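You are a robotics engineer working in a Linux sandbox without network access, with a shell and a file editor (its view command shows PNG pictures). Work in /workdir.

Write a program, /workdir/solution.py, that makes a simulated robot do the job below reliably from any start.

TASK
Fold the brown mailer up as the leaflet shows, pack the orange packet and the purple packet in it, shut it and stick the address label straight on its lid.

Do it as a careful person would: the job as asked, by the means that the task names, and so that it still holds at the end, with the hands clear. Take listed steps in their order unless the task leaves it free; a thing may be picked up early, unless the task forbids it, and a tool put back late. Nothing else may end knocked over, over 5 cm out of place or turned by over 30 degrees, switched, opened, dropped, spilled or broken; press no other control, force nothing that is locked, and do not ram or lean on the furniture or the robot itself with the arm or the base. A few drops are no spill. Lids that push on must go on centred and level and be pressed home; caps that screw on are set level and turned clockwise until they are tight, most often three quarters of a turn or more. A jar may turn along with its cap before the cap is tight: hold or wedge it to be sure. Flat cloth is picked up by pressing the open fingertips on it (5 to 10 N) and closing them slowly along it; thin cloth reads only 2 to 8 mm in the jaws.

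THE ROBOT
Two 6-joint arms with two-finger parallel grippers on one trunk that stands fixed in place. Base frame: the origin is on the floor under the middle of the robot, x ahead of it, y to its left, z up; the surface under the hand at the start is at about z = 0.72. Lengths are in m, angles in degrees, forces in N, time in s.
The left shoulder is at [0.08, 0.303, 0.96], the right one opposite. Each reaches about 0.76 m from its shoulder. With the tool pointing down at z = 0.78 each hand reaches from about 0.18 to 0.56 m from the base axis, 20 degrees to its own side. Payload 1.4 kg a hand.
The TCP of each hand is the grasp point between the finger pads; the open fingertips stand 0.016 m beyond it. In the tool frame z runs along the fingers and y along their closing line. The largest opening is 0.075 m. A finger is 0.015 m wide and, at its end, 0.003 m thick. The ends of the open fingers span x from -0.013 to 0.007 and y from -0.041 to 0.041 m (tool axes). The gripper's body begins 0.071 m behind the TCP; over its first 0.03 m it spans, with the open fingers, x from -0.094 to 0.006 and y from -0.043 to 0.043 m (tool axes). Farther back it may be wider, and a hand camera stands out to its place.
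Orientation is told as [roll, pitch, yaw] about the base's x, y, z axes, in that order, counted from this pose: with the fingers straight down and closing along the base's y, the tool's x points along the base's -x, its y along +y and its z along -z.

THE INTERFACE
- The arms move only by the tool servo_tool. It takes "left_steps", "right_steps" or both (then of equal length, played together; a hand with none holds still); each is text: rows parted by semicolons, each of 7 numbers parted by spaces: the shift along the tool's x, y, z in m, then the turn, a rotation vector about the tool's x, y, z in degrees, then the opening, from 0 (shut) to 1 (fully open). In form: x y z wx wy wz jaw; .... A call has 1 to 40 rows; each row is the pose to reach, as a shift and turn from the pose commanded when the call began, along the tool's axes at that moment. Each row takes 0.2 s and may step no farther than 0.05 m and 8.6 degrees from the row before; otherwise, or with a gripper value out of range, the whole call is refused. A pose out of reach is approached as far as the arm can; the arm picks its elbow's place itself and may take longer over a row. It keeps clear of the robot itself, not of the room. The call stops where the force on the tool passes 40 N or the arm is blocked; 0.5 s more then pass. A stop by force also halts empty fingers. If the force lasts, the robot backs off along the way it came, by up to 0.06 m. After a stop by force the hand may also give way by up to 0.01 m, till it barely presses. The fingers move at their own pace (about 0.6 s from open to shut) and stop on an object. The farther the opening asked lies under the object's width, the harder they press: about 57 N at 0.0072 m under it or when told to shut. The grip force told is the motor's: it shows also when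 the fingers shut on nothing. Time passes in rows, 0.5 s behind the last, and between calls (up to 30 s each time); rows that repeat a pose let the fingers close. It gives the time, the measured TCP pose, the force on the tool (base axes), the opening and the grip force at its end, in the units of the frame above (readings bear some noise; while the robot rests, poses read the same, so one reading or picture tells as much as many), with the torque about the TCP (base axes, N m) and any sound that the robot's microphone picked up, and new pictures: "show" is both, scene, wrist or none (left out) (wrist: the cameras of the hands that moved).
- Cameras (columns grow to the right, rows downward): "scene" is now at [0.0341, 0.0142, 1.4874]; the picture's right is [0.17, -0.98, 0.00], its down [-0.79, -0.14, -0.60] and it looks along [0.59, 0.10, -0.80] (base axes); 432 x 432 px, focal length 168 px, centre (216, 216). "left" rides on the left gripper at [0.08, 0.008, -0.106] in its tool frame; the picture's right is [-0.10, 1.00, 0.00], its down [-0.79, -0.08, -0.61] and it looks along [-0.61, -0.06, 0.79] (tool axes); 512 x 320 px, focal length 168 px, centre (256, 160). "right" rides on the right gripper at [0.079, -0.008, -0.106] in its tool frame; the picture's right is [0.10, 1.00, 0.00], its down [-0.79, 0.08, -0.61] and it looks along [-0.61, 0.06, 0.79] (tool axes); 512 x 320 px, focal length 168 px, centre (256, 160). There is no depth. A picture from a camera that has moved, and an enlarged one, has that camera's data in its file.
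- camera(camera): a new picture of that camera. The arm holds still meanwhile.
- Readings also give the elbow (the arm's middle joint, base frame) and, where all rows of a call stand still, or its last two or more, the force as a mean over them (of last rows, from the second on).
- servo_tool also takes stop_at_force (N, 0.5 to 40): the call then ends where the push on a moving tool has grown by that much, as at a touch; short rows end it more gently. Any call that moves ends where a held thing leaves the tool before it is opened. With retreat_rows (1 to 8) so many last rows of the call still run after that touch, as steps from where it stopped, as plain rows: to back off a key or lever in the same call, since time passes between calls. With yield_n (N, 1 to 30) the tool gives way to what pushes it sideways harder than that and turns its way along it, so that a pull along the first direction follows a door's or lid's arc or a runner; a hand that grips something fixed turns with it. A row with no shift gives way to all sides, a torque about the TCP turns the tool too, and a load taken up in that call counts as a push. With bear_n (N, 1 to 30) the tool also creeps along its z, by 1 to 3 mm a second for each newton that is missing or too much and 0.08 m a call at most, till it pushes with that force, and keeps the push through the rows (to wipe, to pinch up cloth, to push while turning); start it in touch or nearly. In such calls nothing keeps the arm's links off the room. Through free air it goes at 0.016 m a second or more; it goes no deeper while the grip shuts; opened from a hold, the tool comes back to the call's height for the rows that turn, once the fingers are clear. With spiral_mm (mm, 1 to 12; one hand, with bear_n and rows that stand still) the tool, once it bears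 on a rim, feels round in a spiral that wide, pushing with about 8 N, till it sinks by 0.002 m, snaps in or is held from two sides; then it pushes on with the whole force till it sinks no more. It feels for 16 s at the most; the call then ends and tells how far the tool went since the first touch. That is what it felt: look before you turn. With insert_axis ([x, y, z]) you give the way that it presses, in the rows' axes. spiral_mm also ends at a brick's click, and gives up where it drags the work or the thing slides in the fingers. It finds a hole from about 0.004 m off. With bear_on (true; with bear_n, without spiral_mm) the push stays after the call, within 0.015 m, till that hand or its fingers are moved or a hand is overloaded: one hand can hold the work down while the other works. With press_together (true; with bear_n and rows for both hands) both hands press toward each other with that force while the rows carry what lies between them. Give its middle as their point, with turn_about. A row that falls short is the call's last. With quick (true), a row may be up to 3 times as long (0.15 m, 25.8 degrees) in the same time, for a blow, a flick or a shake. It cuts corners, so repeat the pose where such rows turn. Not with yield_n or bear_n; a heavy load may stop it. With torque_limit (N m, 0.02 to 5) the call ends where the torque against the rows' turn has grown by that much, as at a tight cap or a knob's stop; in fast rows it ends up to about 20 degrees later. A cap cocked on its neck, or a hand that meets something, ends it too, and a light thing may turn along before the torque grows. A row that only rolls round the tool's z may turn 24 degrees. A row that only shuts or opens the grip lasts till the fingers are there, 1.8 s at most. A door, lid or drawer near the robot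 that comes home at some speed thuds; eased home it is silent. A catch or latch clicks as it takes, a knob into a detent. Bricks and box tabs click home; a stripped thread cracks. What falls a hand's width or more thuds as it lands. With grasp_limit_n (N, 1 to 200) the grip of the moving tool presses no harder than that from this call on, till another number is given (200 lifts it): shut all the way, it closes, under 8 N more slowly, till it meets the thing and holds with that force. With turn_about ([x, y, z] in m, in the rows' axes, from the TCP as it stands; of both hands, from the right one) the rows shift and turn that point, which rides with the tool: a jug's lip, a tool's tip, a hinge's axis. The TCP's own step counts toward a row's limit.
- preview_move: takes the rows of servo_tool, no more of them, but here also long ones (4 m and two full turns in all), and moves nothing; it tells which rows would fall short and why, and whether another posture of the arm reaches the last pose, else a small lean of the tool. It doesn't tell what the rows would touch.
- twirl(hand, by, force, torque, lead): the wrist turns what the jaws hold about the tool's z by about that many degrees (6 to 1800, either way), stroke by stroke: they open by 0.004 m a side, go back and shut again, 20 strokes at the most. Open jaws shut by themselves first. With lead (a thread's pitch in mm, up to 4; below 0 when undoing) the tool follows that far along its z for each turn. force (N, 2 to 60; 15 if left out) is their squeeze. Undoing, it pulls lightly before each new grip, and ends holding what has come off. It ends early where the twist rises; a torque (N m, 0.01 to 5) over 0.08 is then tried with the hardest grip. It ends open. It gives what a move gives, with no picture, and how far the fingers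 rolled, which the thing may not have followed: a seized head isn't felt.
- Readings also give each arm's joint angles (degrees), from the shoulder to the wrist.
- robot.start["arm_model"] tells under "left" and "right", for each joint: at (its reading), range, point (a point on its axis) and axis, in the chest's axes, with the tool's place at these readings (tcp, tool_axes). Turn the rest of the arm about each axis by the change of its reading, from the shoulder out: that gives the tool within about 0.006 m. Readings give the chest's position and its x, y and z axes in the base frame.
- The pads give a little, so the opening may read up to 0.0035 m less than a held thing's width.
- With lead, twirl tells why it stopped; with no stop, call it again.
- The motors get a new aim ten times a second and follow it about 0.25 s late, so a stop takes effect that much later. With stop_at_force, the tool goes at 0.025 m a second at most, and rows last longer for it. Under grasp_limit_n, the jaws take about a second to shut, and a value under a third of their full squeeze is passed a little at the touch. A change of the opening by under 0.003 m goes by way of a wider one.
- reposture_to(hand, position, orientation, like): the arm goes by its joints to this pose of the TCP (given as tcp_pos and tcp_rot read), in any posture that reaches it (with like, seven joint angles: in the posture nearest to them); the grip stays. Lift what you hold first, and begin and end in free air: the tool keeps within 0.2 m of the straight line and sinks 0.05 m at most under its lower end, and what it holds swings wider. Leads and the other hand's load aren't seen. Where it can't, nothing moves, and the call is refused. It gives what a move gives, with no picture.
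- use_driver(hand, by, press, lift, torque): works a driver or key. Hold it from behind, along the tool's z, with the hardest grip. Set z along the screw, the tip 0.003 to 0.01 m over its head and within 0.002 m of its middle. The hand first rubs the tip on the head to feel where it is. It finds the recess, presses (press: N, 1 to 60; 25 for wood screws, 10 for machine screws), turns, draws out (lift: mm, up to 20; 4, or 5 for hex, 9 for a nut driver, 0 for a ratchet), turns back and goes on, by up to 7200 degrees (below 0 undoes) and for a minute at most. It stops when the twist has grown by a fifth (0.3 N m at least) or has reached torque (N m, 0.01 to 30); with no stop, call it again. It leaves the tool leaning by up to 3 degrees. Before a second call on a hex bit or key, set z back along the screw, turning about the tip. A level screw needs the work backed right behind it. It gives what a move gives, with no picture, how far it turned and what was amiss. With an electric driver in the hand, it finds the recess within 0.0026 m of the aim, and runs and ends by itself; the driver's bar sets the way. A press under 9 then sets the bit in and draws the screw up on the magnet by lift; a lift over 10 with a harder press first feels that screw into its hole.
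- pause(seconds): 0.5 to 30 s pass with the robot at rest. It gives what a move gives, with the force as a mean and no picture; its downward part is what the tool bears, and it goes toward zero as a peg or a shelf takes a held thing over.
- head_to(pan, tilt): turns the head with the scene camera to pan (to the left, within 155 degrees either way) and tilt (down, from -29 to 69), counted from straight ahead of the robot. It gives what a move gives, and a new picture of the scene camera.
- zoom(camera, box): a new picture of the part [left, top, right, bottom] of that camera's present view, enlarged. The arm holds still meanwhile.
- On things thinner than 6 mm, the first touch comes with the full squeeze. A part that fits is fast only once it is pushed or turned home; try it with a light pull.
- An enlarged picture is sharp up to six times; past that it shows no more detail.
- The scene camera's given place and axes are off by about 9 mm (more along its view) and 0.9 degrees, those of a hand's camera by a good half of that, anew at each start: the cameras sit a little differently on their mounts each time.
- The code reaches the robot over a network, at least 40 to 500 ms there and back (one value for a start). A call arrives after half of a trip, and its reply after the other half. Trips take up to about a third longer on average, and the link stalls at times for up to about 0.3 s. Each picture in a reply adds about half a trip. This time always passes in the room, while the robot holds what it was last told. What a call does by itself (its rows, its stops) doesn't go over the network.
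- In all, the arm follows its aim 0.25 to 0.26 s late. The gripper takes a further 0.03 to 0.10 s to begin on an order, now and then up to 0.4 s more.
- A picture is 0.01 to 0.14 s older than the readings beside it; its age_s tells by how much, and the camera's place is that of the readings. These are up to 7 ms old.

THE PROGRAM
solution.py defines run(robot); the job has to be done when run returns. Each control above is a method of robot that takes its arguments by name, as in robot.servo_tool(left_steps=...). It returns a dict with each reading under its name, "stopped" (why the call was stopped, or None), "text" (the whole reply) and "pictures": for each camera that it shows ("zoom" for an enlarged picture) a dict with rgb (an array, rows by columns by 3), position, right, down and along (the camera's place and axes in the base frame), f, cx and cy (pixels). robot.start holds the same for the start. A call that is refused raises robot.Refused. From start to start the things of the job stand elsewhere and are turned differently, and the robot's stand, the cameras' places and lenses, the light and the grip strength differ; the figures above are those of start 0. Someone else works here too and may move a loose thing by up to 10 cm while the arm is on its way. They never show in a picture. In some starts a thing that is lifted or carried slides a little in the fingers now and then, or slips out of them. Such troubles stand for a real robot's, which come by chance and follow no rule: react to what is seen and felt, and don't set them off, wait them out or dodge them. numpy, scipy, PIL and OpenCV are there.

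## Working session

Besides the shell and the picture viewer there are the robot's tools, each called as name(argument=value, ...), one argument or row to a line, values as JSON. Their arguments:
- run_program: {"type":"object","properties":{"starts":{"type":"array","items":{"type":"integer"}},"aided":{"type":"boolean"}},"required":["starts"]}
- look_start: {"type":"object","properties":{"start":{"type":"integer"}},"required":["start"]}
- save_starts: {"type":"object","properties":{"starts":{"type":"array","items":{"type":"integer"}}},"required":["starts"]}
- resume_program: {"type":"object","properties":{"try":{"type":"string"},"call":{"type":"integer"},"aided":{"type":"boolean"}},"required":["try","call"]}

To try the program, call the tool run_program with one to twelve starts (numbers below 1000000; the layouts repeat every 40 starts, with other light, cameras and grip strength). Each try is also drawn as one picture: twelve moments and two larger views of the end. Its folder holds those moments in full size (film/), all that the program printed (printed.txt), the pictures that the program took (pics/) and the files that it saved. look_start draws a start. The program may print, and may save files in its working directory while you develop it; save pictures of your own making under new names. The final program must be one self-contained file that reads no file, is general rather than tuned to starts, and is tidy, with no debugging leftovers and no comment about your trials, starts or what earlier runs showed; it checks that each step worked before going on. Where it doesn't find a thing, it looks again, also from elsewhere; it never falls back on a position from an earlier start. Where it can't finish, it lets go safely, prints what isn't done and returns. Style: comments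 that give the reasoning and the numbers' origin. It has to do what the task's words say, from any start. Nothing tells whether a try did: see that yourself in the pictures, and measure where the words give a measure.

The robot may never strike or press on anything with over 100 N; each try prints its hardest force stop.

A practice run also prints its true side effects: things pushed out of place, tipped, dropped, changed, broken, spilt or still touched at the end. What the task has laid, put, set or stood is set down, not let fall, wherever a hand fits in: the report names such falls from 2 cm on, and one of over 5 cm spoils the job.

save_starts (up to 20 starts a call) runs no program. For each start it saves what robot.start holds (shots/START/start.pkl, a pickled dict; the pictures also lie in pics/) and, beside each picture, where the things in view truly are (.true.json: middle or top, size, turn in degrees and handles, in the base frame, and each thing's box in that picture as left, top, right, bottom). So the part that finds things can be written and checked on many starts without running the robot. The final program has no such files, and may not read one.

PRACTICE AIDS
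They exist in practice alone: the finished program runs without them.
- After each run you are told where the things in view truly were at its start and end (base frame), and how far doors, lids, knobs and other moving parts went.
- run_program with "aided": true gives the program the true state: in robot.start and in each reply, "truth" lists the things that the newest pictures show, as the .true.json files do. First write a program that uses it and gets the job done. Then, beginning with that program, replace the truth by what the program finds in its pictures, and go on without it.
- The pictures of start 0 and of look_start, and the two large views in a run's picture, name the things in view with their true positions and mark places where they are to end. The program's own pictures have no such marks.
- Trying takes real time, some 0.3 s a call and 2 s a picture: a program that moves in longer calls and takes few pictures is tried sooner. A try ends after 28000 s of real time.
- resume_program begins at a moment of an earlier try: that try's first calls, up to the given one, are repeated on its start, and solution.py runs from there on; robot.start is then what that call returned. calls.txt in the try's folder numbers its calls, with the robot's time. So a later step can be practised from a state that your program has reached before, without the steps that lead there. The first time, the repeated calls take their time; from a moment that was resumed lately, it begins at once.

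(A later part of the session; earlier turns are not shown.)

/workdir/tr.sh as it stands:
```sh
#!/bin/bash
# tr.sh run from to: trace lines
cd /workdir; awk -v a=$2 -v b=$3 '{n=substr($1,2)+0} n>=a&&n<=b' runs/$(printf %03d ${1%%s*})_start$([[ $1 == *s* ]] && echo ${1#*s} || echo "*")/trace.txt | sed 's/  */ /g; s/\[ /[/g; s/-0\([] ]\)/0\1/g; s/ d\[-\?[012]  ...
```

run_program(
  starts=[44,57,59,61,66,73],
  aided=true,
)

```text
start 44: the program ran to its end; ended at 400 s after 196 calls; force stops 2, the hardest at 40 N; side effects: ord mailer is still touched; picture: runs/107_start44/film.png
truly, at the start (base frame, m): brown mailer middle [0.482, 0.138, 0.721], turned 153.0 degrees; orange packet middle [0.371, 0.377, 0.728], turned -80.0 degrees; brown mailer inside top [0.48, 0.135, 0.723], turned 153.0 degrees; purple packet middle [0.54, 0.371, 0.728], turned 140.0 degrees; address label middle [0.551, -0.284, 0.795], turned -58.0 degrees; brown mailer right front ear middle [0.427, 0.255, 0.721], turned to -0.0 degrees (shut 90.0, open 0.0); brown mailer right lid wing middle [0.328, 0.039, 0.721], turned to 0.0 degrees (shut 90.0, open 0.0); brown mailer right wall top middle [0.356, 0.203, 0.721], turned to 0.0 degrees (shut 90.0, open 0.0); brown mailer right outer wall middle [0.384, 0.189, 0.721], turned to -0.0 degrees (shut 90.0, open 0.0); brown mailer right inner wall middle [0.329, 0.217, 0.721], turned to 0.0 degrees (shut 90.0, open 0.0); brown mailer tuck flap middle [0.375, -0.069, 0.721], turned to -0.0 degrees (shut 90.0, open 0.0); brown mailer front wall middle [0.519, 0.209, 0.721], turned to 0.0 degrees (shut 90.0, open 0.0); brown mailer lid middle [0.41, -0.003, 0.721], turned to -0.0 degrees (shut 90.0, open 0.0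); brown mailer right back ear middle [0.355, 0.115, 0.721], turned to 0.0 degrees (shut 90.0, open 0.0); brown mailer back wall middle [0.445, 0.067, 0.721], turned to -0.0 degrees (shut 90.0, open 0.0); brown mailer left lid wing middle [0.491, -0.045, 0.721], turned to 0.0 degrees (shut 90.0, open 0.0)
truly, at the end (base frame, m): brown mailer middle [0.425, 0.054, 0.721], turned -110.0 degrees; orange packet middle [0.371, 0.377, 0.728], turned -80.0 degrees; brown mailer inside top [0.429, 0.053, 0.723], turned -110.0 degrees; purple packet middle [0.54, 0.371, 0.728], turned 140.0 degrees; address label middle [0.551, -0.284, 0.795], turned -58.0 degrees; brown mailer right outer wall middle [0.386, -0.05, 0.722], turned to 0.4 degrees (shut 90.0, open 0.0); brown mailer right back ear middle [0.463, -0.07, 0.722], turned to 0.4 degrees (shut 90.0, open 0.0); brown mailer back wall middle [0.5, 0.026, 0.722], turned to 0.1 degrees (shut 90.0, open 0.0); brown mailer right wall top middle [0.376, -0.079, 0.722], turned to 0.3 degrees (shut 90.0, open 0.0); brown mailer right front ear middle [0.318, -0.016, 0.733], turned to 0.0 degrees (shut 90.0, open 0.0); brown mailer front wall middle [0.353, 0.081, 0.734], turned to 27.1 degrees (shut 90.0, open 0.0); brown mailer right inner wall middle [0.365, -0.107, 0.722], turned to 0.1 degrees (shut 90.0, open 0.0); brown mailer right lid wing middle [0.542, -0.087, 0.722], turned to 0.2 degrees (shut 90.0, open 0.0); brown mailer lid middle [0.574, -0.001, 0.722], turned to -0.1 degrees (shut 90.0, open 0.0); brown mailer left inner wall middle [0.485, 0.216, 0.722], turned to -0.0 degrees (shut 90.0, open 0.0); brown mailer left wall top middle [0.475, 0.187, 0.722], turned to 0.2 degrees (shut 90.0, open 0.0)
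truly, parts that move: brown mailer right front ear turns from 90 (shut) to 0 (open) degrees: -0 at the start, -0 to 0.1 on the way, 0 at the end; brown mailer right lid wing turns from 90 (shut) to 0 (open) degrees: 0 at the start, -0.1 to 0.2 on the way, 0.2 at the end; brown mailer right wall top turns from 90 (shut) to 0 (open) degrees: 0 at the start, -0.2 to 0.6 on the way, 0.3 at the end; brown mailer right outer wall turns from 90 (shut) to 0 (open) degrees: -0 at the start, -0.1 to 0.6 on the way, 0.4 at the end; brown mailer right inner wall turns from 90 (shut) to 0 (open) degrees: 0 at the start, 0 to 0.2 on the way, 0.1 at the end; brown mailer tuck flap turns from 90 (shut) to 0 (open) degrees: -0 at the start, -0 to 0.1 on the way, 0.1 at the end; brown mailer front wall turns from 90 (shut) to 0 (open) degrees: 0 at the start, 0 to 59.7 on the way, 27.1 at the end; brown mailer lid turns from 90 (shut) to 0 (open) degrees: -0 at the start, -0.2 to -0 on the way, -0.1 at the end

start 57: the program ran to its end; ended at 265 s after 182 calls; force stops 1, the hardest at 40 N; side effects: none; picture: runs/107_start57/film.png
truly, at the start (base frame, m): brown mailer middle [0.335, -0.021, 0.721], turned -108.0 degrees; orange packet middle [0.264, 0.206, 0.728], turned 83.0 degrees; brown mailer inside top [0.338, -0.022, 0.723], turned -108.0 degrees; purple packet middle [0.362, 0.287, 0.728], turned -130.0 degrees; address label middle [0.292, -0.333, 0.795], turned -57.0 degrees; brown mailer right outer wall middle [0.301, -0.127, 0.721], turned to -0.0 degrees (shut 90.0, open 0.0); brown mailer right wall top middle [0.291, -0.156, 0.721], turned to 0.0 degrees (shut 90.0, open 0.0); brown mailer right inner wall middle [0.282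, -0.185, 0.721], turned to 0.0 degrees (shut 90.0, open 0.0); brown mailer right back ear middle [0.378, -0.143, 0.721], turned to 0.0 degrees (shut 90.0, open 0.0); brown mailer right front ear middle [0.228, -0.095, 0.721], turned to -0.0 degrees (shut 90.0, open 0.0); brown mailer left front ear middle [0.291, 0.101, 0.721], turned to -0.0 degrees (shut 90.0, open 0.0); brown mailer back wall middle [0.411, -0.045, 0.721], turned to -0.0 degrees (shut 90.0, open 0.0); brown mailer front wall middle [0.259, 0.003, 0.721], turned to 0.0 degrees (shut 90.0, open 0.0); label feeder middle [0.332, -0.306, 0.757], turned -57.0 degrees; brown mailer left wall top middle [0.378, 0.114, 0.721], turned to 0.0 degrees (shut 90.0, open 0.0); brown mailer left outer wall middle [0.368, 0.085, 0.721], turned to -0.0 degrees (shut 90.0, open 0.0)
truly, at the end (base frame, m): brown mailer middle [0.324, 0.071, 0.721], turned -94.0 degrees; orange packet middle [0.301, 0.341, 0.728], turned 99.0 degrees; brown mailer inside top [0.328, 0.071, 0.723], turned -94.0 degrees; purple packet middle [0.376, 0.339, 0.728], turned -125.0 degrees; address label middle [0.292, -0.333, 0.795], turned -57.0 degrees; brown mailer front wall middle [0.247, 0.076, 0.733], turned to 26.0 degrees (shut 90.0, open 0.0); brown mailer right back ear middle [0.396, -0.037, 0.722], turned to 0.3 degrees (shut 90.0, open 0.0); brown mailer right outer wall middle [0.317, -0.04, 0.722], turned to 0.2 degrees (shut 90.0, open 0.0); brown mailer left front ear middle [0.255, 0.178, 0.733], turned to 0.0 degrees (shut 90.0, open 0.0); brown mailer back wall middle [0.404, 0.066, 0.721], turned to -0.0 degrees (shut 90.0, open 0.0); brown mailer right wall top middle [0.315, -0.071, 0.722], turned to -0.0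 degrees (shut 90.0, open 0.0); brown mailer right front ear middle [0.242, -0.027, 0.733], turned to 0.1 degrees (shut 90.0, open 0.0); brown mailer right inner wall middle [0.313, -0.101, 0.722], turned to -0.1 degrees (shut 90.0, open 0.0); brown mailer left outer wall middle [0.331, 0.182, 0.722], turned to 0.2 degrees (shut 90.0, open 0.0); brown mailer right lid wing middle [0.477, -0.031, 0.722], turned to 0.2 degrees (shut 90.0, open 0.0); brown mailer lid middle [0.482, 0.061, 0.722], turned to 0.0 degrees (shut 90.0, open 0.0)
truly, parts that move: brown mailer right outer wall turns from 90 (shut) to 0 (open) degrees: -0 at the start, -0 to 0.3 on the way, 0.2 at the end; brown mailer right wall top turns from 90 (shut) to 0 (open) degrees: 0 at the start, 0 to 0.1 on the way, -0 at the end; brown mailer right inner wall turns from 90 (shut) to 0 (open) degrees: 0 at the start, -0.1 to 0 on the way, -0.1 at the end; brown mailer right back ear turns from 90 (shut) to 0 (open) degrees: 0 at the start, 0 to 0.3 on the way, 0.3 at the end; brown mailer right front ear turns from 90 (shut) to 0 (open) degrees: -0 at the start, -0 to 0.1 on the way, 0.1 at the end; brown mailer left front ear turns from 90 (shut) to 0 (open) degrees: -0 at the start, -0 to -0 on the way, 0 at the end; brown mailer back wall turns from 90 (shut) to 0 (open) degrees: -0 at the start, -0.1 to 0.1 on the way, -0 at the end; brown mailer front wall turns from 90 (shut) to 0 (open) degrees: 0 at the start, 0 to 58.7 on the way, 26 at the end

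start 59: the program ran to its end; ended at 1772 s after 737 calls; force stops 4, the hardest at 40 N; side effects: none; picture: runs/107_start59/film.png
truly, at the start (base frame, m): brown mailer middle [0.528, 0.09, 0.721], turned 123.0 degrees; orange packet middle [0.692, 0.199, 0.728], turned 155.0 degrees; brown mailer inside top [0.525, 0.087, 0.723], turned 123.0 degrees; purple packet middle [0.624, 0.329, 0.728], turned 163.0 degrees; address label middle [0.464, -0.233, 0.795], turned -91.0 degrees; brown mailer tuck flap middle [0.333, -0.038, 0.721], turned to -0.0 degrees (shut 90.0, open 0.0); brown mailer left lid wing middle [0.445, -0.074, 0.721], turned to 0.0 degrees (shut 90.0, open 0.0); brown mailer lid middle [0.395, 0.003, 0.721], turned to -0.0 degrees (shut 90.0, open 0.0); label feeder middle [0.512, -0.234, 0.757], turned -91.0 degrees; brown mailer right lid wing middle [0.344, 0.08, 0.721], turned to 0.0 degrees (shut 90.0, open 0.0); brown mailer right inner wall middle [0.434, 0.234, 0.721], turned to 0.0 degrees (shut 90.0, open 0.0); brown mailer right back ear middle [0.406, 0.133, 0.721], turned to 0.0 degrees (shut 90.0, open 0.0); brown mailer right wall top middle [0.451, 0.208, 0.721], turned to 0.0 degrees (shut 90.0, open 0.0); brown mailer back wall middle [0.461, 0.046, 0.721], turned to -0.0 degrees (shut 90.0, open 0.0); brown mailer left back ear middle [0.518, -0.039, 0.721], turned to 0.0 degrees (shut 90.0, open 0.0); brown mailer right outer wall middle [0.467, 0.183, 0.721], turned to -0.0 degrees (shut 90.0, open 0.0)
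truly, at the end (base frame, m): purple packet middle [0.42, -0.022, 0.747], turned 117.0 degrees; address label middle [0.464, -0.233, 0.795], turned -91.0 degrees; leaflet middle [0.899, 0.103, 0.853], turned -89.0 degrees; brown mailer right wall top middle [0.458, -0.09, 0.776], turned to 92.3 degrees (shut 90.0, open 0.0); label feeder middle [0.512, -0.234, 0.757], turned -91.0 degrees; brown mailer right outer wall middle [0.46, -0.093, 0.749], turned to 89.5 degrees (shut 90.0, open 0.0); brown mailer right inner wall middle [0.456, -0.087, 0.749], turned to 86.9 degrees (shut 90.0, open 0.0); brown mailer lid middle [0.422, -0.018, 0.774], turned to 92.0 degrees (shut 90.0, open 0.0); brown mailer front wall middle [0.374, -0.043, 0.749], turned to 89.7 degrees (shut 90.0, open 0.0); brown mailer left wall top middle [0.384, 0.052, 0.777], turned to 81.2 degrees (shut 90.0, open 0.0); axle cap middle [0.495, 0.634, 0.742], turned 81.0 degrees; brown mailer left outer wall middle [0.382, 0.055, 0.749], turned to 89.6 degrees (shut 90.0, open 0.0); bobbin cradle middle [0.515, 0.68, 0.73], turned -90.0 degrees
truly, parts that move: brown mailer tuck flap turns from 90 (shut) to 0 (open) degrees: -0 at the start, -2.5 to 124.1 on the way, 87.4 at the end; brown mailer left lid wing turns from 90 (shut) to 0 (open) degrees: 0 at the start, 0 to 165.4 on the way, 96.4 at the end; brown mailer lid turns from 90 (shut) to 0 (open) degrees: -0 at the start, -4.7 to 92.2 on the way, 92 at the end; brown mailer right lid wing turns from 90 (shut) to 0 (open) degrees: 0 at the start, -0.1 to 163.1 on the way, 93.3 at the end; brown mailer right inner wall turns from 90 (shut) to 0 (open) degrees: 0 at the start, -3 to 107.3 on the way, 86.9 at the end; brown mailer right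 back ear turns from 90 (shut) to 0 (open) degrees: 0 at the start, -23 to 153.6 on the way, 89.5 at the end; brown mailer right wall top turns from 90 (shut) to 0 (open) degrees: 0 at the start, -0.9 to 98.9 on the way, 92.3 at the end; brown mailer back wall turns from 90 (shut) to 0 (open) degrees: -0 at the start, -0.2 to 146.2 on the way, 90.5 at the end

start 61: the program ran to its end; ended at 349 s after 154 calls; force stops 0; side effects: ord mailer is still touched; picture: runs/107_start61/film.png
truly, at the start (base frame, m): brown mailer middle [0.485, 0.009, 0.721], turned -85.0 degrees; orange packet middle [0.417, 0.356, 0.728], turned 116.0 degrees; brown mailer inside top [0.489, 0.009, 0.723], turned -85.0 degrees; purple packet middle [0.666, 0.241, 0.728], turned -150.0 degrees; address label middle [0.463, -0.274, 0.795], turned -94.0 degrees; die spring middle [0.36, -0.584, 0.73], turned -90.0 degrees; brown mailer left front ear middle [0.398, 0.104, 0.721], turned to -0.0 degrees (shut 90.0, open 0.0); side guide middle [0.45, -0.56, 0.728], turned -90.0 degrees; die spring middle [0.36, -0.636, 0.73], turned -90.0 degrees; brown mailer left inner wall middle [0.47, 0.18, 0.721], turned to 0.0 degrees (shut 90.0, open 0.0); brown mailer left wall top middle [0.472, 0.15, 0.721], turned to 0.0 degrees (shut 90.0, open 0.0); brown mailer left outer wall middle [0.475, 0.12, 0.721], turned to -0.0 degrees (shut 90.0, open 0.0); brown mailer front wall middle [0.406, 0.002, 0.721], turned to 0.0 degrees (shut 90.0, open 0.0); side guide middle [0.45, -0.61, 0.728], turned -90.0 degrees; die spring middle [0.36, -0.688, 0.73], turned -90.0 degrees; label feeder middle [0.511, -0.277, 0.757], turned -94.0 degrees
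truly, at the end (base frame, m): brown mailer middle [0.425, 0.074, 0.721], turned -111.0 degrees; orange packet middle [0.417, 0.356, 0.728], turned 116.0 degrees; brown mailer inside top [0.429, 0.072, 0.723], turned -111.0 degrees; purple packet middle [0.666, 0.241, 0.728], turned -150.0 degrees; address label middle [0.463, -0.274, 0.795], turned -94.0 degrees; brown mailer right outer wall middle [0.385, -0.03, 0.722], turned to 0.1 degrees (shut 90.0, open 0.0); brown mailer right back ear middle [0.461, -0.05, 0.722], turned to 0.3 degrees (shut 90.0, open 0.0); brown mailer back wall middle [0.5, 0.045, 0.722], turned to 0.1 degrees (shut 90.0, open 0.0); brown mailer right wall top middle [0.374, -0.058, 0.722], turned to 0.5 degrees (shut 90.0, open 0.0); brown mailer right front ear middle [0.318, 0.005, 0.735], turned to -0.0 degrees (shut 90.0, open 0.0); brown mailer right inner wall middle [0.363, -0.086, 0.722], turned to 0.2 degrees (shut 90.0, open 0.0); brown mailer front wall middle [0.354, 0.102, 0.735], turned to 30.0 degrees (shut 90.0, open 0.0); brown mailer right lid wing middle [0.54, -0.069, 0.722], turned to 0.0 degrees (shut 90.0, open 0.0); brown mailer lid middle [0.573, 0.016, 0.722], turned to -0.1 degrees (shut 90.0, open 0.0); brown mailer left inner wall middle [0.487, 0.234, 0.722], turned to -0.0 degrees (shut 90.0, open 0.0); brown mailer left wall top middle [0.476, 0.206, 0.722], turned to 0.2 degrees (shut 90.0, open 0.0)
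truly, parts that move: brown mailer left front ear turns from 90 (shut) to 0 (open) degrees: -0 at the start, -0 to 0.1 on the way, 0.1 at the end; brown mailer left inner wall turns from 90 (shut) to 0 (open) degrees: 0 at the start, 0 to 0 on the way, -0 at the end; brown mailer left wall top turns from 90 (shut) to 0 (open) degrees: 0 at the start, 0 to 0.6 on the way, 0.2 at the end; brown mailer left outer wall turns from 90 (shut) to 0 (open) degrees: -0 at the start, -0.1 to 0.8 on the way, 0.4 at the end; brown mailer front wall turns from 90 (shut) to 0 (open) degrees: 0 at the start, 0 to 60.3 on the way, 30 at the end; brown mailer left back ear turns from 90 (shut) to 0 (open) degrees: 0 at the start, 0 to 0.3 on the way, 0.3 at the end; brown mailer back wall turns from 90 (shut) to 0 (open) degrees: -0 at the start, -0 to 0.1 on the way, 0.1 at the end; brown mailer right front ear turns from 90 (shut) to 0 (open) degrees: -0 at the start, -0 to -0 on the way, -0 at the end

start 66: the program ran to its end; ended at 485 s after 198 calls; force stops 0; side effects: ord mailer is still touched; picture: runs/107_start66/film.png
truly, at the start (base frame, m): brown mailer middle [0.487, 0.09, 0.721], turned 57.0 degrees; orange packet middle [0.573, 0.487, 0.728], turned -154.0 degrees; brown mailer inside top [0.484, 0.092, 0.723], turned 57.0 degrees; purple packet middle [0.446, 0.356, 0.728], turned 130.0 degrees; address label middle [0.558, -0.204, 0.795], turned -104.0 degrees; brown mailer left inner wall middle [0.394, -0.055, 0.721], turned to 0.0 degrees (shut 90.0, open 0.0); brown mailer left back ear middle [0.366, 0.046, 0.721], turned to 0.0 degrees (shut 90.0, open 0.0); brown mailer left wall top middle [0.41, -0.029, 0.721],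 turned to 0.0 degrees (shut 90.0, open 0.0); brown mailer left lid wing middle [0.304, 0.099, 0.721], turned to 0.0 degrees (shut 90.0, open 0.0); brown mailer left outer wall middle [0.427, -0.003, 0.721], turned to -0.0 degrees (shut 90.0, open 0.0); brown mailer tuck flap middle [0.292, 0.217, 0.721], turned to -0.0 degrees (shut 90.0, open 0.0); brown mailer lid middle [0.354, 0.176, 0.721], turned to -0.0 degrees (shut 90.0, open 0.0); brown mailer right lid wing middle [0.404, 0.253, 0.721], turned to 0.0 degrees (shut 90.0, open 0.0); brown mailer back wall middle [0.42, 0.133, 0.721], turned to -0.0 degrees (shut 90.0, open 0.0); brown mailer left front ear middle [0.497, -0.039, 0.721], turned to -0.0 degrees (shut 90.0, open 0.0); brown mailer right back ear middle [0.477, 0.219, 0.721], turned to 0.0 degrees (shut 90.0, open 0.0)
truly, at the end (base frame, m): brown mailer middle [0.43, 0.09, 0.721], turned -110.0 degrees; orange packet middle [0.573, 0.487, 0.728], turned -154.0 degrees; brown mailer inside top [0.434, 0.089, 0.723], turned -110.0 degrees; purple packet middle [0.445, 0.373, 0.728], turned 132.0 degrees; address label middle [0.558, -0.204, 0.795], turned -104.0 degrees; brown mailer right outer wall middle [0.392, -0.015, 0.722], turned to 0.3 degrees (shut 90.0, open 0.0); brown mailer right back ear middle [0.469, -0.033, 0.722], turned to 0.3 degrees (shut 90.0, open 0.0); brown mailer back wall middle [0.505, 0.063, 0.722], turned to 0.1 degrees (shut 90.0, open 0.0); brown mailer right wall top middle [0.382, -0.044, 0.722], turned to 0.3 degrees (shut 90.0, open 0.0); brown mailer right front ear middle [0.324, 0.019, 0.734], turned to 0.0 degrees (shut 90.0, open 0.0); brown mailer right inner wall middle [0.372, -0.072, 0.722],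 turned to 0.1 degrees (shut 90.0, open 0.0); brown mailer front wall middle [0.358, 0.116, 0.734], turned to 27.7 degrees (shut 90.0, open 0.0); brown mailer right lid wing middle [0.549, -0.05, 0.722], turned to 0.2 degrees (shut 90.0, open 0.0); brown mailer lid middle [0.579, 0.036, 0.722], turned to -0.1 degrees (shut 90.0, open 0.0); brown mailer left inner wall middle [0.488, 0.252, 0.722], turned to 0.1 degrees (shut 90.0, open 0.0); brown mailer left wall top middle [0.478, 0.223, 0.722], turned to 0.2 degrees (shut 90.0, open 0.0)
truly, parts that move: brown mailer left inner wall turns from 90 (shut) to 0 (open) degrees: 0 at the start, 0 to 0.3 on the way, 0.1 at the end; brown mailer left back ear turns from 90 (shut) to 0 (open) degrees: 0 at the start, 0 to 0.4 on the way, 0.4 at the end; brown mailer left wall top turns from 90 (shut) to 0 (open) degrees: 0 at the start, -0.2 to 0.3 on the way, 0.2 at the end; brown mailer left lid wing turns from 90 (shut) to 0 (open) degrees: 0 at the start, 0 to 0.4 on the way, 0.3 at the end; brown mailer left outer wall turns from 90 (shut) to 0 (open) degrees: -0 at the start, -0.1 to 0.4 on the way, 0.3 at the end; brown mailer tuck flap turns from 90 (shut) to 0 (open) degrees: -0 at the start, -0 to 0.4 on the way, 0.4 at the end; brown mailer lid turns from 90 (shut) to 0 (open) degrees: -0 at the start, -0.2 to -0 on the way, -0.1 at the end; brown mailer right lid wing turns from 90 (shut) to 0 (open) degrees: 0 at the start, 0 to 0.3 on the way, 0.2 at the end

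start 73: the program ran to its end; ended at 579 s after 373 calls; force stops 6, the hardest at 64 N; side effects: ord mailer is still touched; picture: runs/107_start73/film.png
truly, at the start (base frame, m): brown mailer middle [0.355, -0.185, 0.721], turned 34.0 degrees; orange packet middle [0.398, 0.129, 0.728], turned 166.0 degrees; brown mailer inside top [0.353, -0.182, 0.723], turned 34.0 degrees; purple packet middle [0.557, 0.116, 0.728], turned -31.0 degrees; address label middle [0.36, -0.419, 0.795], turned -95.0 degrees; axle cap middle [0.345, 0.484, 0.742], turned 81.0 degrees; paper bobbin middle [0.42, 0.56, 0.777], turned -118.0 degrees; pin cap middle [0.28, 0.485, 0.738], turned -47.0 degrees; bobbin cradle middle [0.365, 0.53, 0.73], turned -90.0 degrees; wooden hub middle [0.29, 0.565, 0.746], turned -118.0 degrees; brown mailer left outer wall middle [0.263, -0.247, 0.721], turned to -0.0 degrees (shut 90.0, open 0.0); brown mailer left front ear middle [0.314, -0.308, 0.721], turned to -0.0 degrees (shut 90.0, open 0.0); brown mailer left wall top middle [0.238, -0.264, 0.721], turned to 0.0 degrees (shut 90.0, open 0.0); brown mailer left inner wall middle [0.212, -0.281, 0.721], turned to 0.0 degrees (shut 90.0, open 0.0); brown mailer front wall middle [0.4, -0.252, 0.721], turned to 0.0 degrees (shut 90.0, open 0.0); brown mailer left back ear middle [0.226, -0.177, 0.721], turned to 0.0 degrees (shut 90.0, open 0.0)
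truly, at the end (base frame, m): brown mailer middle [0.395, 0.107, 0.721], turned -93.0 degrees; orange packet middle [0.383, 0.364, 0.728], turned -163.0 degrees; brown mailer inside top [0.399, 0.107, 0.723], turned -93.0 degrees; purple packet middle [0.629, 0.299, 0.728], turned -19.0 degrees; address label middle [0.36, -0.419, 0.795], turned -95.0 degrees; brown mailer right outer wall middle [0.39, -0.004, 0.721], turned to 0.0 degrees (shut 90.0, open 0.0); brown mailer right back ear middle [0.469, 0.001, 0.722], turned to 0.3 degrees (shut 90.0, open 0.0); brown mailer back wall middle [0.475, 0.103, 0.722], turned to 0.0 degrees (shut 90.0, open 0.0); brown mailer right wall top middle [0.389, -0.035, 0.722], turned to 0.5 degrees (shut 90.0, open 0.0); brown mailer right front ear middle [0.315, 0.008, 0.733], turned to 0.2 degrees (shut 90.0, open 0.0); brown mailer right inner wall middle [0.387, -0.065, 0.722], turned to 0.1 degrees (shut 90.0, open 0.0); brown mailer front wall middle [0.318, 0.11, 0.733], turned to 26.1 degrees (shut 90.0, open 0.0); brown mailer right lid wing middle [0.55, 0.008, 0.722], turned to 0.2 degrees (shut 90.0, open 0.0); brown mailer lid middle [0.553, 0.1, 0.722], turned to -0.0 degrees (shut 90.0, open 0.0); brown mailer left front ear middle [0.324, 0.213, 0.733], turned to 0.4 degrees (shut 90.0, open 0.0); brown mailer left inner wall middle [0.403, 0.279, 0.722], turned to -0.0 degrees (shut 90.0, open 0.0)
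truly, parts that move: brown mailer left outer wall turns from 90 (shut) to 0 (open) degrees: -0 at the start, -0.1 to 0.6 on the way, 0.6 at the end; brown mailer left front ear turns from 90 (shut) to 0 (open) degrees: -0 at the start, -0 to 0.5 on the way, 0.4 at the end; brown mailer left wall top turns from 90 (shut) to 0 (open) degrees: 0 at the start, 0 to 0.5 on the way, 0.5 at the end; brown mailer left inner wall turns from 90 (shut) to 0 (open) degrees: 0 at the start, 0 to 0 on the way, -0 at the end; brown mailer front wall turns from 90 (shut) to 0 (open) degrees: 0 at the start, 0 to 58.7 on the way, 26.1 at the end; brown mailer left back ear turns from 90 (shut) to 0 (open) degrees: 0 at the start, 0 to 0.5 on the way, 0.5 at the end; brown mailer lid turns from 90 (shut) to 0 (open) degrees: -0 at the start, -0.3 to -0 on the way, -0 at the end; brown mailer back wall turns from 90 (shut) to 0 (open) degrees: -0 at the start, -0.1 to 0.1 on the way, 0 at the end
```

```bash
cd /workdir; cat lg.py; ./lg.py 107
```

```text
#!/usr/bin/env python3
# lg.py 103s44[:fromstep] ... : compact log
import sys,re,glob
for a in sys.argv[1:]:
    a,_,fr=a.partition(':');r,_,s=a.partition('s')
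    for d in sorted(glob.glob(f'/workdir/runs/{int(r):03d}_start{s or "*"}')):
        print('\n####',d[14:],end='');on=True
        for l in open(d+'/log.txt'):
            l=re.sub(r' +',' ',l).replace('[ ','[').strip()
            l=re.sub(r' d\[(-?[0-2] ?){3}\]| MIS=0.0[01]\d| n[12]\b','',l).replace('-0 ','0 ').replace('-0]','0]')
            if m:=re.match(r'== (\d+) .* call (\d+) t\d+ ?(?:box)?(.*)',l):
                on=int(m[1])>=int(fr or 1)
                if on: print(f'\n{m[1]}@{m[2]}{m[3]}',end='')
                continue
            if not on or re.fullmatch(r'#\d+ \S+',l): continue
            l=re.sub(r'^#(\d+) (\w{1,9})\w*:\d+',r'\1\2',l);l=re.sub(r'stopped in row \d+ \((.)\w+ hand\): the force on the tool passed its limit at ',r'STOP \1',l)
            l=re.sub(r'hand out of reach: rows? [\d, ]+\(row \d+: ','',l);l=re.sub(r"\{'name.*?\}",'',l)
            print(' |',l[:230],end='')
print()

#### 107_start44
1@34 [487 134] 152 | 73lay_ready mv[-3 -1 -1] | 84lay_ready mv[-3 2 -1]
2@86 [383 51] -85 | 93raise_fro mv[0 3 0] F=13. | 102raise_fro mv[-2 3 -2] | 110raise_fro mv[0 4 -1] F=19. | 119raise_fro mv[-5 16 -10] | 132square_up mv[-9 14 -5] | 144square_up mv[-6 7 -2] | 151raise_fro mv[0 3 0] F=26. | ! 158 draw_front_wall_up:9 STOP r40 N | 162raise_fro mv[-4 7 -4] | 166raise_fro mv[-1 7 -4] | 170raise_fro mv[-1 4 -3] | ! 173 draw_front_wall_up:11 STOP r40 N | 176raise_fro mv[-3 7 -4] | 180raise_fro mv[1 5 -3] | 184raise_fro mv[0 3 -2] | EXC Failed('the front wall does not stay up') ['raise_front_wall:for attempt in attempts(14, "the front w', 'attempts:raise Failed(complaint)']
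#### 107_start57
1@34 [336 -11] -106 | #44 find purple packet [352 341] 58 c0.97 d[1 3 0] | #53 find orange packet [290 347] 101 c0.93 d[-3 -1 0] | #55 find purple packet [364 348] 56 c0.96 | 64lay_ready mv[-3 0 -1] | 75lay_ready mv[4 -1 2]
2@77 [316 72] -90 | ! 79 pinch_up:9 left the arm would meet the robot's body; short by 0.004 m and 1.0 degrees) | 85raise_fro mv[0 -3 0] F=7. | ! 86 pinch_up:8 left the arm would meet the robot's body; short by 0.004 m and 0.0 degrees) | 93raise_fro F=14. | 98hold_down mv[-3 1 0] | ! 99 draw_front_wall_up:8 left the arm would meet the robot's body; short by 0.017 m and 4.0 degrees) | ! 100 draw_front_wall_up:9 left the arm would meet the robot's body; short by 0.007 m and 2.0 degrees) | ! 104 let_go:2 stopped in row 1 (left hand): the arm was blocked (arm near the robot's body) | ! 109 pinch_up:10 STOP l40 N | 116raise_fro mv[-1 3 0] F=21. | 135raise_fro mv[1 3 -1] F=26. | ! 161 draw_front_wall_up:9 stopped in row 2 (left hand): the arm was blocked (arm near the robot's body) | ! 162 draw_front_wall_up:9 stopped in row 2 (left hand): the arm was blocked (arm near the robot's body) | EXC Failed('the front wall does not stay up') ['raise_front_wall:for attempt in attempts(14, "the front w', 'attempts:raise Failed(complaint)']
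#### 107_start59
1@34 [519 86] 123 | #42 find orange packet [708 232] 156 c0.95 | 72lay_ready mv[3 1 2] | 124lay_ready mv[2 -2 2]
2@126 [400 114] -86 | 133raise_fro F=12/9 | 150raise_fro mv[0 5 -1] F=18. | 167raise_fro mv[0 5 -1] F=24. | 176raise_fro mv[-3 9 -5] | 180raise_fro mv[-2 8 -4] | 192square_up mv[-3 21 -8] | 204square_up mv[-3 18 -7] | 216square_up mv[-2 16 -6] | 223raise_fro F=35. | 233square_up mv[-2 16 -6] | 243square_up mv[-2 14 -5] | 253square_up mv[-2 13 -5] | 270raise_fro F=90. Lfe=-24. Rfe=-25. | 281square_up mv[-4 13 -5] | 292square_up mv[-3 11 -4]
3@292 [406 119] -89 | 307break_bac B=22
4@307 [406 121] -89 | 313raise_bac B=81. | 322raise_bac B=87 Lbe=-10. Rbe=-10.
5@324 [403 121] -88 | 334square_up mv[-1 7 0]
6@334 [388 116] -90 | 336has_moved B=86. | 339hold_down mv[1 2 0] Lbe=-0/-9 | 358turn_ears F=83. B=76. Rfe=91. Rbe=87.
7@358 [391 114] -90 | 364hold_down mv[-3 3 0] Lbe=-9 | 383turn_ears B=71. Lfe=96. Lbe=87.
8@383 [395 118] -91 | 400raise_sid Lo=47 Lt=37.
9@400 [397 119] -90 | 407right_wal F=90. B=88. | ! 412 roll_over:26 stopped in row 16 (left hand): the held thing left the tool | ! 414 roll_over:27 heard: click, click | 417roll_side Lfe=89. Lo=90. Lt=82 Li=98.
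10@417 [398 120] -90 | 431square_up mv[0 7 -2] Lt=82. | 495raise_sid Ro=45 Rt=39
11@495 [392 112] -92 | 505roll_side Ro=90. Rt=54 Ri=63/100 | ! 507 press_wall_top:4 heard: click, click | 509roll_side Rt=82 Ri=98/87
12@509 [393 112] -92 | 522square_up mv[-3 8 1] Rt=82/93
13@522 [406 58] -91 | 535fold_wing Rw=92
14@536 [407 57] -91 | 538has_moved Rw=92. | 549fold_wing Lw=97
15@550 [407 57] -91 | #562 find orange packet [643 243] 156 c0.95 | #564 match pack:12 [645 246] -23 c0.90 | 568has_moved Lw=97. | 576pack mv[-1 -5 2] | #577 match is_packed:3 [402 52] -89 c0.48
16@577 [402 58] -89 | #582 match pack:12 [617 327] -18 c0.95 | #595 match is_packed:3 [399 55] -89 c0.88
17@595 [402 58] -89 | 608shut_mail d[3 -4 -1] MIS=0.042 Lid=35. Tk=32 | 609has_moved mv[-4 4 1] | 632shut_mail d[2 -2 -3] Tk=68 | 633has_moved mv[-3 1 3] | 653shut_mail d[0 12 -1] Lid=95/92 Tk=86 | 654has_moved mv[0 -12 1]
18@655 [395 64] -83 | #658 find label [749 -71] -4 c0.64 d[-172 292 87] | 659stick_lab Lw=92/96 | 670square_up mv[-2 5 1] | ! limit 673 take_label:9 right 12 of 25 | ! 673 take_label:9 STOP r40 N | ! limit 674 take_label:9 right 1 of 2 | #675 match take_label:11 [756 -79] -9 c0.47 d[-165 300 82] | ! limit 679 take_label:9 right 12 of 25 | ! 679 take_label:9 STOP r40 N | ! limit 680 take_label:9 right 1 of 2 | #681 match take_label:11 [741 -64] -9 c0.17 d[-180 284 82] | ! limit 685 take_label:9 right 11 of 25 | ! limit 686 take_label:9 right 1 of 1 | #687 match take_label:11 [741 -65] -7 c-0.09 d[-178 284 84] | ! 688 park:2 right joint 3 at its end (1 is at the shoulder); short by 0.035 m and 3.0 degrees) | ! limit 691 take_label:9 right 6 of 6 | #692 match take_label:11 [756 -79] -1 c0.51 d[-165 300 90] | ! limit 693 take_label:16 right 6 of 6 | ! limit 694 take_label:17 right 6 of 6 | ! limit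 695 take_label:17 right 6 of 6 | ! limit 696 take_label:17 right 6 of 6 | ! limit 697 take_label:17 right 6 of 6 | ! limit 698 take_label:18 right 12 of 12 | ! limit 699 take_label:19 right 11 of 11 | ! limit 700 take_label:20 right 24 of 24 | ! limit 701 stick_label:15 right 1 of 22 | ! 701 stick_label:15 stopped in row 22 (right hand): the arm was blocked | ! limit 702 stick_label:15 right 1 of 6 | ! 702 stick_label:15 right joint 3 at its end (1 is at the shoulder); short by 0.038 m and 7.0 degrees) | #703 match see_label:3 [616 -3] -54 c0.00 d[-237 158 38] | ! 704 park:2 right joint 3 at its end (1 is at the shoulder); short by 0.033 m and 3.0 degrees) | #708 match see_label:3 [409 -81] -65 c0.00 d[-154 -48 26] | #714 find label [750 -29] 173 c0.63 n3 d[-215 291 84] | ! limit 715 take_label:9 right 6 of 6 | #716 match take_label:11 [745 -36] -7 c0.44 d[-207 287 84] | #723 find label [451 -235] 89 c0.97 n5 | ! 724 take_label:9 right joint 3 at its end (1 is at the shoulder); short by 0.022 m and 4.0 degrees) | #725 match take_label:11 [444 -242] -86 c0.00 d[6 -9 5] | ! 729 take_label:9 right joint 3 at its end (1 is at the shoulder); short by 0.022 m and 4.0 degrees) | #730 match take_label:11 [444 -242] -86 c0.00 d[6 -9 5] | #735 match take_label:11 [444 -242] -86 c0.00 d[6 -9 5] | EXC Failed('the label does not stay where it was seen') ['stick_label:grip = take_label(rig, hand, label)', 'take_label:for _ in attempts(4, "the label does not', 'attempts:raise Failed(complaint)']
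#### 107_start61
1@34 [493 8] -85 | 46lay_ready mv[3 -3 2]
2@48 [383 61] -86 | 55raise_fro mv[0 4 -1] F=15/12 | 64raise_fro mv[-3 5 -3] | 72raise_fro mv[0 5 -1] F=21. | 84square_up mv[0 6 -2] | 93raise_fro mv[-3 10 -6] | 101raise_fro mv[0 6 -1] F=28. | 113square_up mv[-3 12 -4] | 122raise_fro mv[-3 9 -4] | 126raise_fro mv[-2 5 -3] | 130raise_fro mv[-1 7 -4] | 134raise_fro mv[-1 4 -2] | 138raise_fro mv[-1 4 -2] | 142raise_fro mv[-1 4 -2] | 146raise_fro mv[0 3 -2] | EXC Failed('the front wall does not stay up') ['raise_front_wall:for attempt in attempts(14, "the front w', 'attempts:raise Failed(complaint)']
#### 107_start66
1@34 [493 88] 57 | #44 find purple packet [451 369] 132 c0.97 | 53lay_ready mv[2 1 1] | 83lay_ready mv[-3 -2 -1] | 96lay_ready mv[-2 -3 0]
2@111 [385 78] -83 | 118raise_fro F=11. | 125raise_fro mv[0 6 -1] F=22. | 134raise_fro mv[-4 12 -7] | 146square_up mv[-2 10 -2] | 153raise_fro mv[0 5 -1] F=27. | 162raise_fro mv[-3 7 -4] | 166raise_fro mv[-2 6 -3] | 170raise_fro mv[-1 5 -3] | 174raise_fro mv[-1 4 -2] | 178raise_fro mv[-1 4 -2] | 182raise_fro mv[-1 3 -2] | 194raise_fro mv[0 3 -2] | EXC Failed('the front wall does not stay up') ['raise_front_wall:for attempt in attempts(14, "the front w', 'attempts:raise Failed(complaint)']
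#### 107_start73
1@34 [352 -191] 32 | #44 find orange packet [396 293] 8 c0.90 d[3 1 0] | #54 find orange packet [395 338] 14 c0.92 d[4 1 1] | #64 find orange packet [395 355] 15 c0.94 d[4 0 0] | #78 find purple packet [606 200] 153 c0.96 d[-4 -2 -1] | #88 find purple packet [634 261] 158 c0.96 d[-4 -1 0] | 98lay_ready mv[-3 2 -1] | #110 find purple packet [638 283] 158 c0.96 d[-4 -2 -1] | 121lay_ready mv[2 1 1] | 133lay_ready mv[-5 -1 -2] d[-3 -1 1] | 148lay_ready d[-3 0 1] | 193lay_ready mv[-3 -1 -2]
2@210 [373 88] -85 | 224raise_fro mv[0 3 -1] | 231raise_fro F=4. | 238raise_fro mv[1 6 -1] | 245raise_fro d[0 -3 1] | 252raise_fro d[1 -3 0] | 259raise_fro mv[0 5 -1] d[1 -3 0] | 266raise_fro mv[0 5 0] F=14. | 276square_up mv[1 8 -2] | ! 282 draw_front_wall_up:8 STOP l64 N | ! 283 draw_front_wall_up:8 STOP l45 N | 288raise_fro mv[-2 2 -1] d[1 -3 0] | 297raise_fro mv[1 5 -1] F=19. | 308square_up mv[-1 10 -2] d[0 -3 1] | 310has_moved d[0 -3 1] | 319raise_fro mv[-2 7 -2] | 328raise_fro mv[1 3 -1] F=25. | 339square_up mv[-3 15 -4] d[1 -3 1] | 349square_up mv[-3 14 -4] d[1 -3 0] | 360square_up mv[-2 12 -3] | 369raise_fro mv[-3 6 -3] d[1 -3 0] | 373raise_fro mv[-2 5 -2] | EXC Failed('the front wall does not stay up') ['raise_front_wall:for attempt in attempts(14, "the front w', 'attempts:raise Failed(complaint)']
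```

```bash
cd /workdir && ./lg.py 102 103 | grep -E "^####|^2@" | cut -c1-900; ./tr.sh 107s61 48 66; ./tr.sh 107s73 210 224; ./tr.sh 107s73 278 287
```

```text
#### 102_start17
2@99 [306 71] -93 | ! 101 pinch_up:9 right the arm would meet the robot's body; short by 0.006 m and 1.0 degrees) | ! 105 pinch_up:13 right the arm would meet the robot's body; short by 0.003 m and 0.0 degrees) | 107raise_fro F=7. | 115raise_fro mv[-1 4 1] | 122raise_fro mv[1 3 1] F=15. | ! 128 push_front_wall:9 right the arm would meet the robot's body; short by 0.02 m and 6.0 degrees) | ! 129 push_front_wall:11 right the arm would meet the robot's body; short by 0.007 m and 2.0 degrees) | EXC Failed('the front wall does not stay up') ['raise_front_wall:for attempt in attempts(4, "the front wa', 'attempts:raise Failed(complaint)']
#### 102_start19
2@99 [399 108] -92 | 106raise_fro mv[0 4 1] F=12. | ! limit 110 pinch_up:11 right 1 of 5 | ! 110 pinch_up:11 STOP r43 N | ! limit 111 pinch_up:11 right 1 of 2 | ! 111 pinch_up:11 STOP r48 N | 116raise_fro mv[-6 8 0] F=20. | 130raise_fro mv[5 10 7] F=81. | 142raise_fro F=94. Lfe=-40. Rfe=-40.
#### 102_start2
2@88 [374 9] -89 | 95raise_fro F=6. | 102raise_fro mv[0 5 1] F=13. | 109raise_fro mv[0 3 1] F=20. | 123raise_fro mv[4 6 4] F=83. | 135raise_fro F=90. Lfe=-27. Rfe=-27.
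#### 102_start21
2@56 [386 59] -92 | 63raise_fro mv[0 4 1] F=15. | 70raise_fro mv[-1 7 1] F=22. | 84raise_fro mv[4 3 3] F=85. Lfe=-8. Rfe=-9.
#### 102_start4
2@88 [382 64] -93 | 95raise_fro mv[0 3 1] F=11/9 | 102raise_fro mv[0 5 1] F=20. | 116raise_fro mv[5 9 7] F=81. | 128raise_fro F=93. Lfe=-35. Rfe=-35.
#### 102_start9
2@94 [384 69] -91 | 101raise_fro F=8. | 108raise_fro mv[1 4 1] F=18. | 122raise_fro mv[4 5 4] F=84. Lfe=-5. Rfe=-5. | 133raise_fro F=91. Lfe=-30. Rfe=-30.
#### 103_start44
2@96 [380 41] -85 | 103raise_fro mv[1 6 -1] F=11. | 110raise_fro mv[0 5 -1] F=17. | 125raise_fro mv[-5 16 -8] F=31. | 137raise_fro F=87. Lfe=-13. Rfe=-14. | 148square_up mv[-3 10 -5]
#### 103_start57
2@82 [317 65] -90 | 89raise_fro F=4. | 96raise_fro mv[0 4 -1] F=13. | 103raise_fro mv[0 4 -1] F=19. | ! 109 push_front_wall:11 left the arm would meet the robot's body; short by 0.005 m and 1.0 degrees) | 124raise_fro mv[1 2 -1] | 135square_up mv[0 5 -1] | ! 141 push_front_wall:11 left the arm would meet the robot's body; short by 0.02 m and 5.0 degrees) | 156raise_fro mv[1 5 -1] F=23. | 161hold_down mv[-3 1 0] | 171raise_fro F=17. | ! 175 pinch_up:10 STOP l40 N | 182raise_fro mv[1 2 0] F=24. | 196raise_fro F=18. | 204raise_fro mv[1 4 -1] F=26. | 214square_up mv[-1 4 -1] | 230raise_fro F=20. | EXC Failed('the front wall does not stay up') ['raise_front_wall:for attempt in attempts(12, "the front w', 'attempts:raise Failed(complaint)']
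#### 103_start59
2@99 [396 113] -85 | 106raise_fro F=10/6 | 113raise_fro mv[0 6 -1] F=16. | 128raise_fro mv[-5 15 -8] F=38. | 140raise_fro F=89. Lfe=-20. Rfe=-21. | 150square_up mv[-3 14 -7] | 160square_up mv[-2 10 -5]
#### 103_start61
2@60 [380 64] -85 | 67raise_fro mv[0 5 -1] F=14/10 | 74raise_fro mv[0 7 -1] F=21. | 89raise_fro mv[-3 3 -3] F=87. Lfe=-14. Rfe=-15. | 98square_up mv[-1 4 -1]
#### 103_start66
2@110 [380 87] -84 | 117raise_fro F=13/10 | 124raise_fro mv[0 7 -1] F=20. | 138raise_fro mv[-3 5 -3] F=85. Lfe=-10. Rfe=-10. | 149square_up mv[-1 6 -1]
#### 103_start73
2@211 [379 112] -85 | 218raise_fro mv[0 5 -1] d[1 -3 0] F=5. | 225raise_fro mv[0 5 -1] | 232raise_fro mv[0 5 -1] d[1 -3 0] F=11. | 239raise_fro F=20. | 248square_up mv[1 8 -2] | 253hold_down d[0 -3 0] | 262raise_fro mv[-6 15 -9] d[0 -3 0] F=27. | 273square_up mv[-2 13 -6] | 282square_up mv[-2 10 -5] | 291square_up mv[-2 9 -5] | 303hold_down d[1 -3 1] | 315raise_fro F=87. Lfe=-13. Rfe=-14. | 325square_up mv[-2 7 -4] d[1 -3 0]
#49 pinch_up:8 |l [50 -79 10] e[0 0 1] F[2 -2 3] w74.0
#50 pinch_up:9 |l [52 -80 -1] e[-3 8 7] F[-2 -4 24] w73.7
#51 pinch_up:10 |l [52 -76 0] e[-3 8 6] F[-3 -2 17] w65.6
#52 pinch_up:11 d[0 -3 0] F=12 |l [52 -71 14] e[6 -18 13] F[0 -1 10] w51.7
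#53 pinch_up:12 d[0 -4 0] |l [51 -80 18] e[1 -1 0] F[-2 4 -4] w73.8
#54 pinch_up:13 d[0 -4 0] |l [110 -80 60] e[0 -1 -1] F[-3 4 -2] w73.8
#56 raise_front_wall:14 |r [49 35 88] e[-1 1 0] F[2 -4 -1] w36.4
#58 raise_front_wall:14 |r [50 34 14] e[0 0 2] F[1 -4 1] w36.4
#59 raise_front_wall:14 |r [51 29 1] e[-23 17 25] F[7 0 24] w36.3
#61 draw_front_wall_up:8 |l [34 -138 3] e[0 -1 1] F[0 0 3] w56.2 H25
#62 draw_front_wall_up:9 d[3 -5 3] |l [32 -54 46] e[1 0 1] F[1 -2 1] w24.1 H24
#63 draw_front_wall_up:11 d[3 -5 3] |l [171 -36 122] e[1 -1 2] F[-1 -3 -1] H23
#65 raise_front_wall:7 |r [168 -35 118] e[-2 0 -2] F[-2 5 -1] w36.4
#66 pinch_up:8 |l [50 -81 9] e[0 -2 0] F[1 -2 2] w73.8
#211 pinch_up:8 |l [52 -80 11] e[2 -1 2] F[-1 0 3] w73.7
#212 pinch_up:9 |l [54 -82 -1] e[-1 5 6] F[0 2 23] w73.1
#213 pinch_up:10 |l [53 -82 -1] e[-1 2 4] F[-2 -2 12] w58.3
#214 pinch_up:11 |l [53 -72 13] e[7 -20 11] F[4 -7 8] w48.5
#215 pinch_up:12 d[0 -4 0] |l [50 -80 18] e[0 -1 0] F[-1 5 -3] w74.6
#216 pinch_up:13 d[0 -4 0] |l [110 -81 61] e[0 -2 0] F[0 0 -3] w74.6
#218 pinch_up:8 |l [50 -80 11] e[0 -1 2] F[0 0 2] w74.6
#219 pinch_up:9 |l [53 -83 -1] e[-1 5 6] F[-2 2 21] w74.4
#220 pinch_up:10 |l [53 -81 -1] e[-1 3 4] F[-1 -6 20] w58.2
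#221 pinch_up:11 d[0 -4 0] F=3 |l [53 -68 15] e[8 -22 16] F[2 -8 6] w46.0
#222 pinch_up:12 d[0 -5 1] |l [51 -79 20] e[0 -1 0] F[-2 4 -2] w73.6
#223 pinch_up:13 d[0 -5 1] |l [110 -80 61] e[0 -1 0] F[-3 3 -1] w73.6
#279 raise_front_wall:14 |r [50 33 14] e[0 -1 2] F[-1 1 1] w36.4
#280 raise_front_wall:14 |r [52 26 1] e[-23 15 26] F[6 1 28] w36.4
#283 draw_front_wall_up:8 d[2 -3 0] |l [35 -141 8] e[0 0 0] F[2 -1 5] w56.2 H2
#285 draw_front_wall_up:9 d[3 -5 1] |l [36 -136 7] e[0 0 0] F[2 -1 4] w45.7 H3
#286 draw_front_wall_up:11 d[3 -5 1] |l [173 -35 117] e[3 0 -3] F[-3 -4 0] H1
```

```bash
cd /workdir && ls runs/103_start44 | head -20 | tr '\n' ' '; git log --oneline 2>/dev/null | head -3; cat src/65_things.py
```

```text
calls.txt film film.png log.txt pics printed.txt s0003.jpg s0003.pkl s0028.jpg s0028.pkl s0030.jpg s0030.pkl s0031.jpg s0031.pkl s0032.jpg s0032.pkl s0033.jpg s0033.pkl s0045.jpg s0045.pkl # ------------------------------------------------------ what is on the table

PACKET = np.array([92.0, 48, 16])
PACKET_SHAPE, LABEL_SHAPE = rectangle(-46, 46, -24, 24), rectangle(-30, 30, -35, 35)
PACKET_TINTS = {"orange": np.array([0.53, 0.88]), "purple": np.array([0.28, -0.55])}
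FEEDER_HEIGHT = 75.0


def coloured(picture, colour, full=0.45):
    """1 from the share `full` of the packet's tint on; print and glare can pale it that much."""
    tint = PACKET_TINTS[colour]
    return np.clip(picture.tint @ tint / (tint @ tint) / full, 0, 1)


def white(picture):
    """Near 1 for the brightest colourless things in view."""
    blue = picture.smooth[..., 2]
    plain = (np.linalg.norm(picture.tint, axis=-1) < 0.14) | (blue > 235)
    return plain * np.clip(3 * blue / np.percentile(blue, 99.5) - 1.4, 0, 1)


def find(rig, what, likeness, outline, heights, near=None):
    """The pose of a flat oblong thing: from near where it was last seen, or else from a look over
    each half of the table, then with the hands out of the way, and last through the hands' cameras."""
    for view in ("near", 1, -1, "clear", 1, -1, *HANDS):
        if view == "clear":
            rig.park(*HANDS)
        elif view != "near":
            picture = rig.hand_picture(view) if view in HANDS else rig.close_up((WORK_MIDDLE[0], 260 * view, TABLE_Z), 400)
            near, _ = match_outline(picture, likeness(picture), outline, heights, WORK_MIDDLE, WORK_REACH, 4, range(0, 180, 12))
        if near is not None:
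            if view not in HANDS:
                picture = rig.close_up(near @ (0, 0, heights[-1]), 140)
            pose, contrast = match_outline(picture, likeness(picture), outline, heights, near.p, (15, 15), 0.7,
                                           near.yaw + np.arange(-15, 16))
            if contrast > 0.62:
                return pose
    raise Failed(f"the {what} is not to be seen")


def find_packet(rig, colour, near=None):
    return find(rig, colour + " packet", lambda picture: coloured(picture, colour), PACKET_SHAPE, (0, PACKET[2]), near)


def find_label(rig, near=None):
    """The label on its feeder, which gives it out toward the robot."""
    label = find(rig, "label", white, LABEL_SHAPE, (FEEDER_HEIGHT,), near)
    return on_table(*label.p[:2], wrap(label.yaw + 90, 180) - 90)


class Table:
    """A map of the table in cells of 5 mm; rows follow y and columns x."""

    CELL = 5
    x, y = np.meshgrid(np.arange(60, 900, CELL), np.arange(-620, 620, CELL))

    def __init__(self, picture, loose):
        """`loose` holds the outlines of the job's own things; all else that is not mat has to stay as it is."""
        mat = picture.from_above(picture.card, on_table(0, 0, 0), self.x[0], self.y[:, 0]) < -0.3
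        mat = cv2.morphologyEx(mat.astype(np.uint8), cv2.MORPH_OPEN, np.ones((3, 3)))
        rows = mat.any(1) & (abs(self.y[:, 0]) < 380)
        self.edge = np.percentile(self.x[0, mat[rows].argmax(1)], 25) - self.CELL / 2
        taken = (mat == 0) & (self.x > self.edge + 10) & (self.area(loose, 20) == 0)
        taken = cv2.morphologyEx(taken.astype(np.float32), cv2.MORPH_OPEN, np.ones((3, 3)))
        self.taken = np.maximum(taken, self.x < 140)        # the robot's stand

    def area(self, outlines, margin=0, origin=None, shape=None):
        origin = (self.x[0, 0], self.y[0, 0]) if origin is None else origin
        cells = np.zeros(shape or self.x.shape, np.float32)
        for outline in outlines:
            cv2.fillPoly(cells, [np.rint((outline - origin) / self.CELL).astype(np.int32)], 1)
        return cv2.dilate(cells, cv2.getStructuringElement(cv2.MORPH_ELLIPSE, (2 * margin // self.CELL + 1,) * 2))

    def overlap(self, cells, outlines, margin=0):
        """For each place of the outlines' origin, how many square mm of `cells` they cover."""
        kernel = self.area(outlines, margin, np.full(2, -70 * self.CELL), (141, 141))
        return cv2.filter2D(cells.astype(np.float32), -1, kernel, borderType=cv2.BORDER_REPLICATE) * self.CELL ** 2

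    def distance(self, point):
        return np.hypot(self.x - point[0], self.y - point[1])

    def cheapest(self, cost):
        return np.array([self.x.flat[cost.argmin()], self.y.flat[cost.argmin()], TABLE_Z])

    def card_on_mat(self, picture):
        """picture.card without the table's wooden rim and whatever else looks like card beside the mat."""
        pixels = np.moveaxis(np.indices(picture.card.shape)[::-1], 0, -1)
        cells = (picture.on_level(pixels, TABLE_Z)[..., :2] - (self.x[0, 0], self.y[0, 0])) / self.CELL
        beside = np.maximum(cv2.dilate(self.taken, np.ones((3, 3))), self.x < self.edge + 7)
        return np.where(sample(beside, cells) > 0.5, np.minimum(picture.card, 0), picture.card)


def outline_at(pose, outline):
    return outline @ pose.R[:2, :2].T + pose.p[:2]
```

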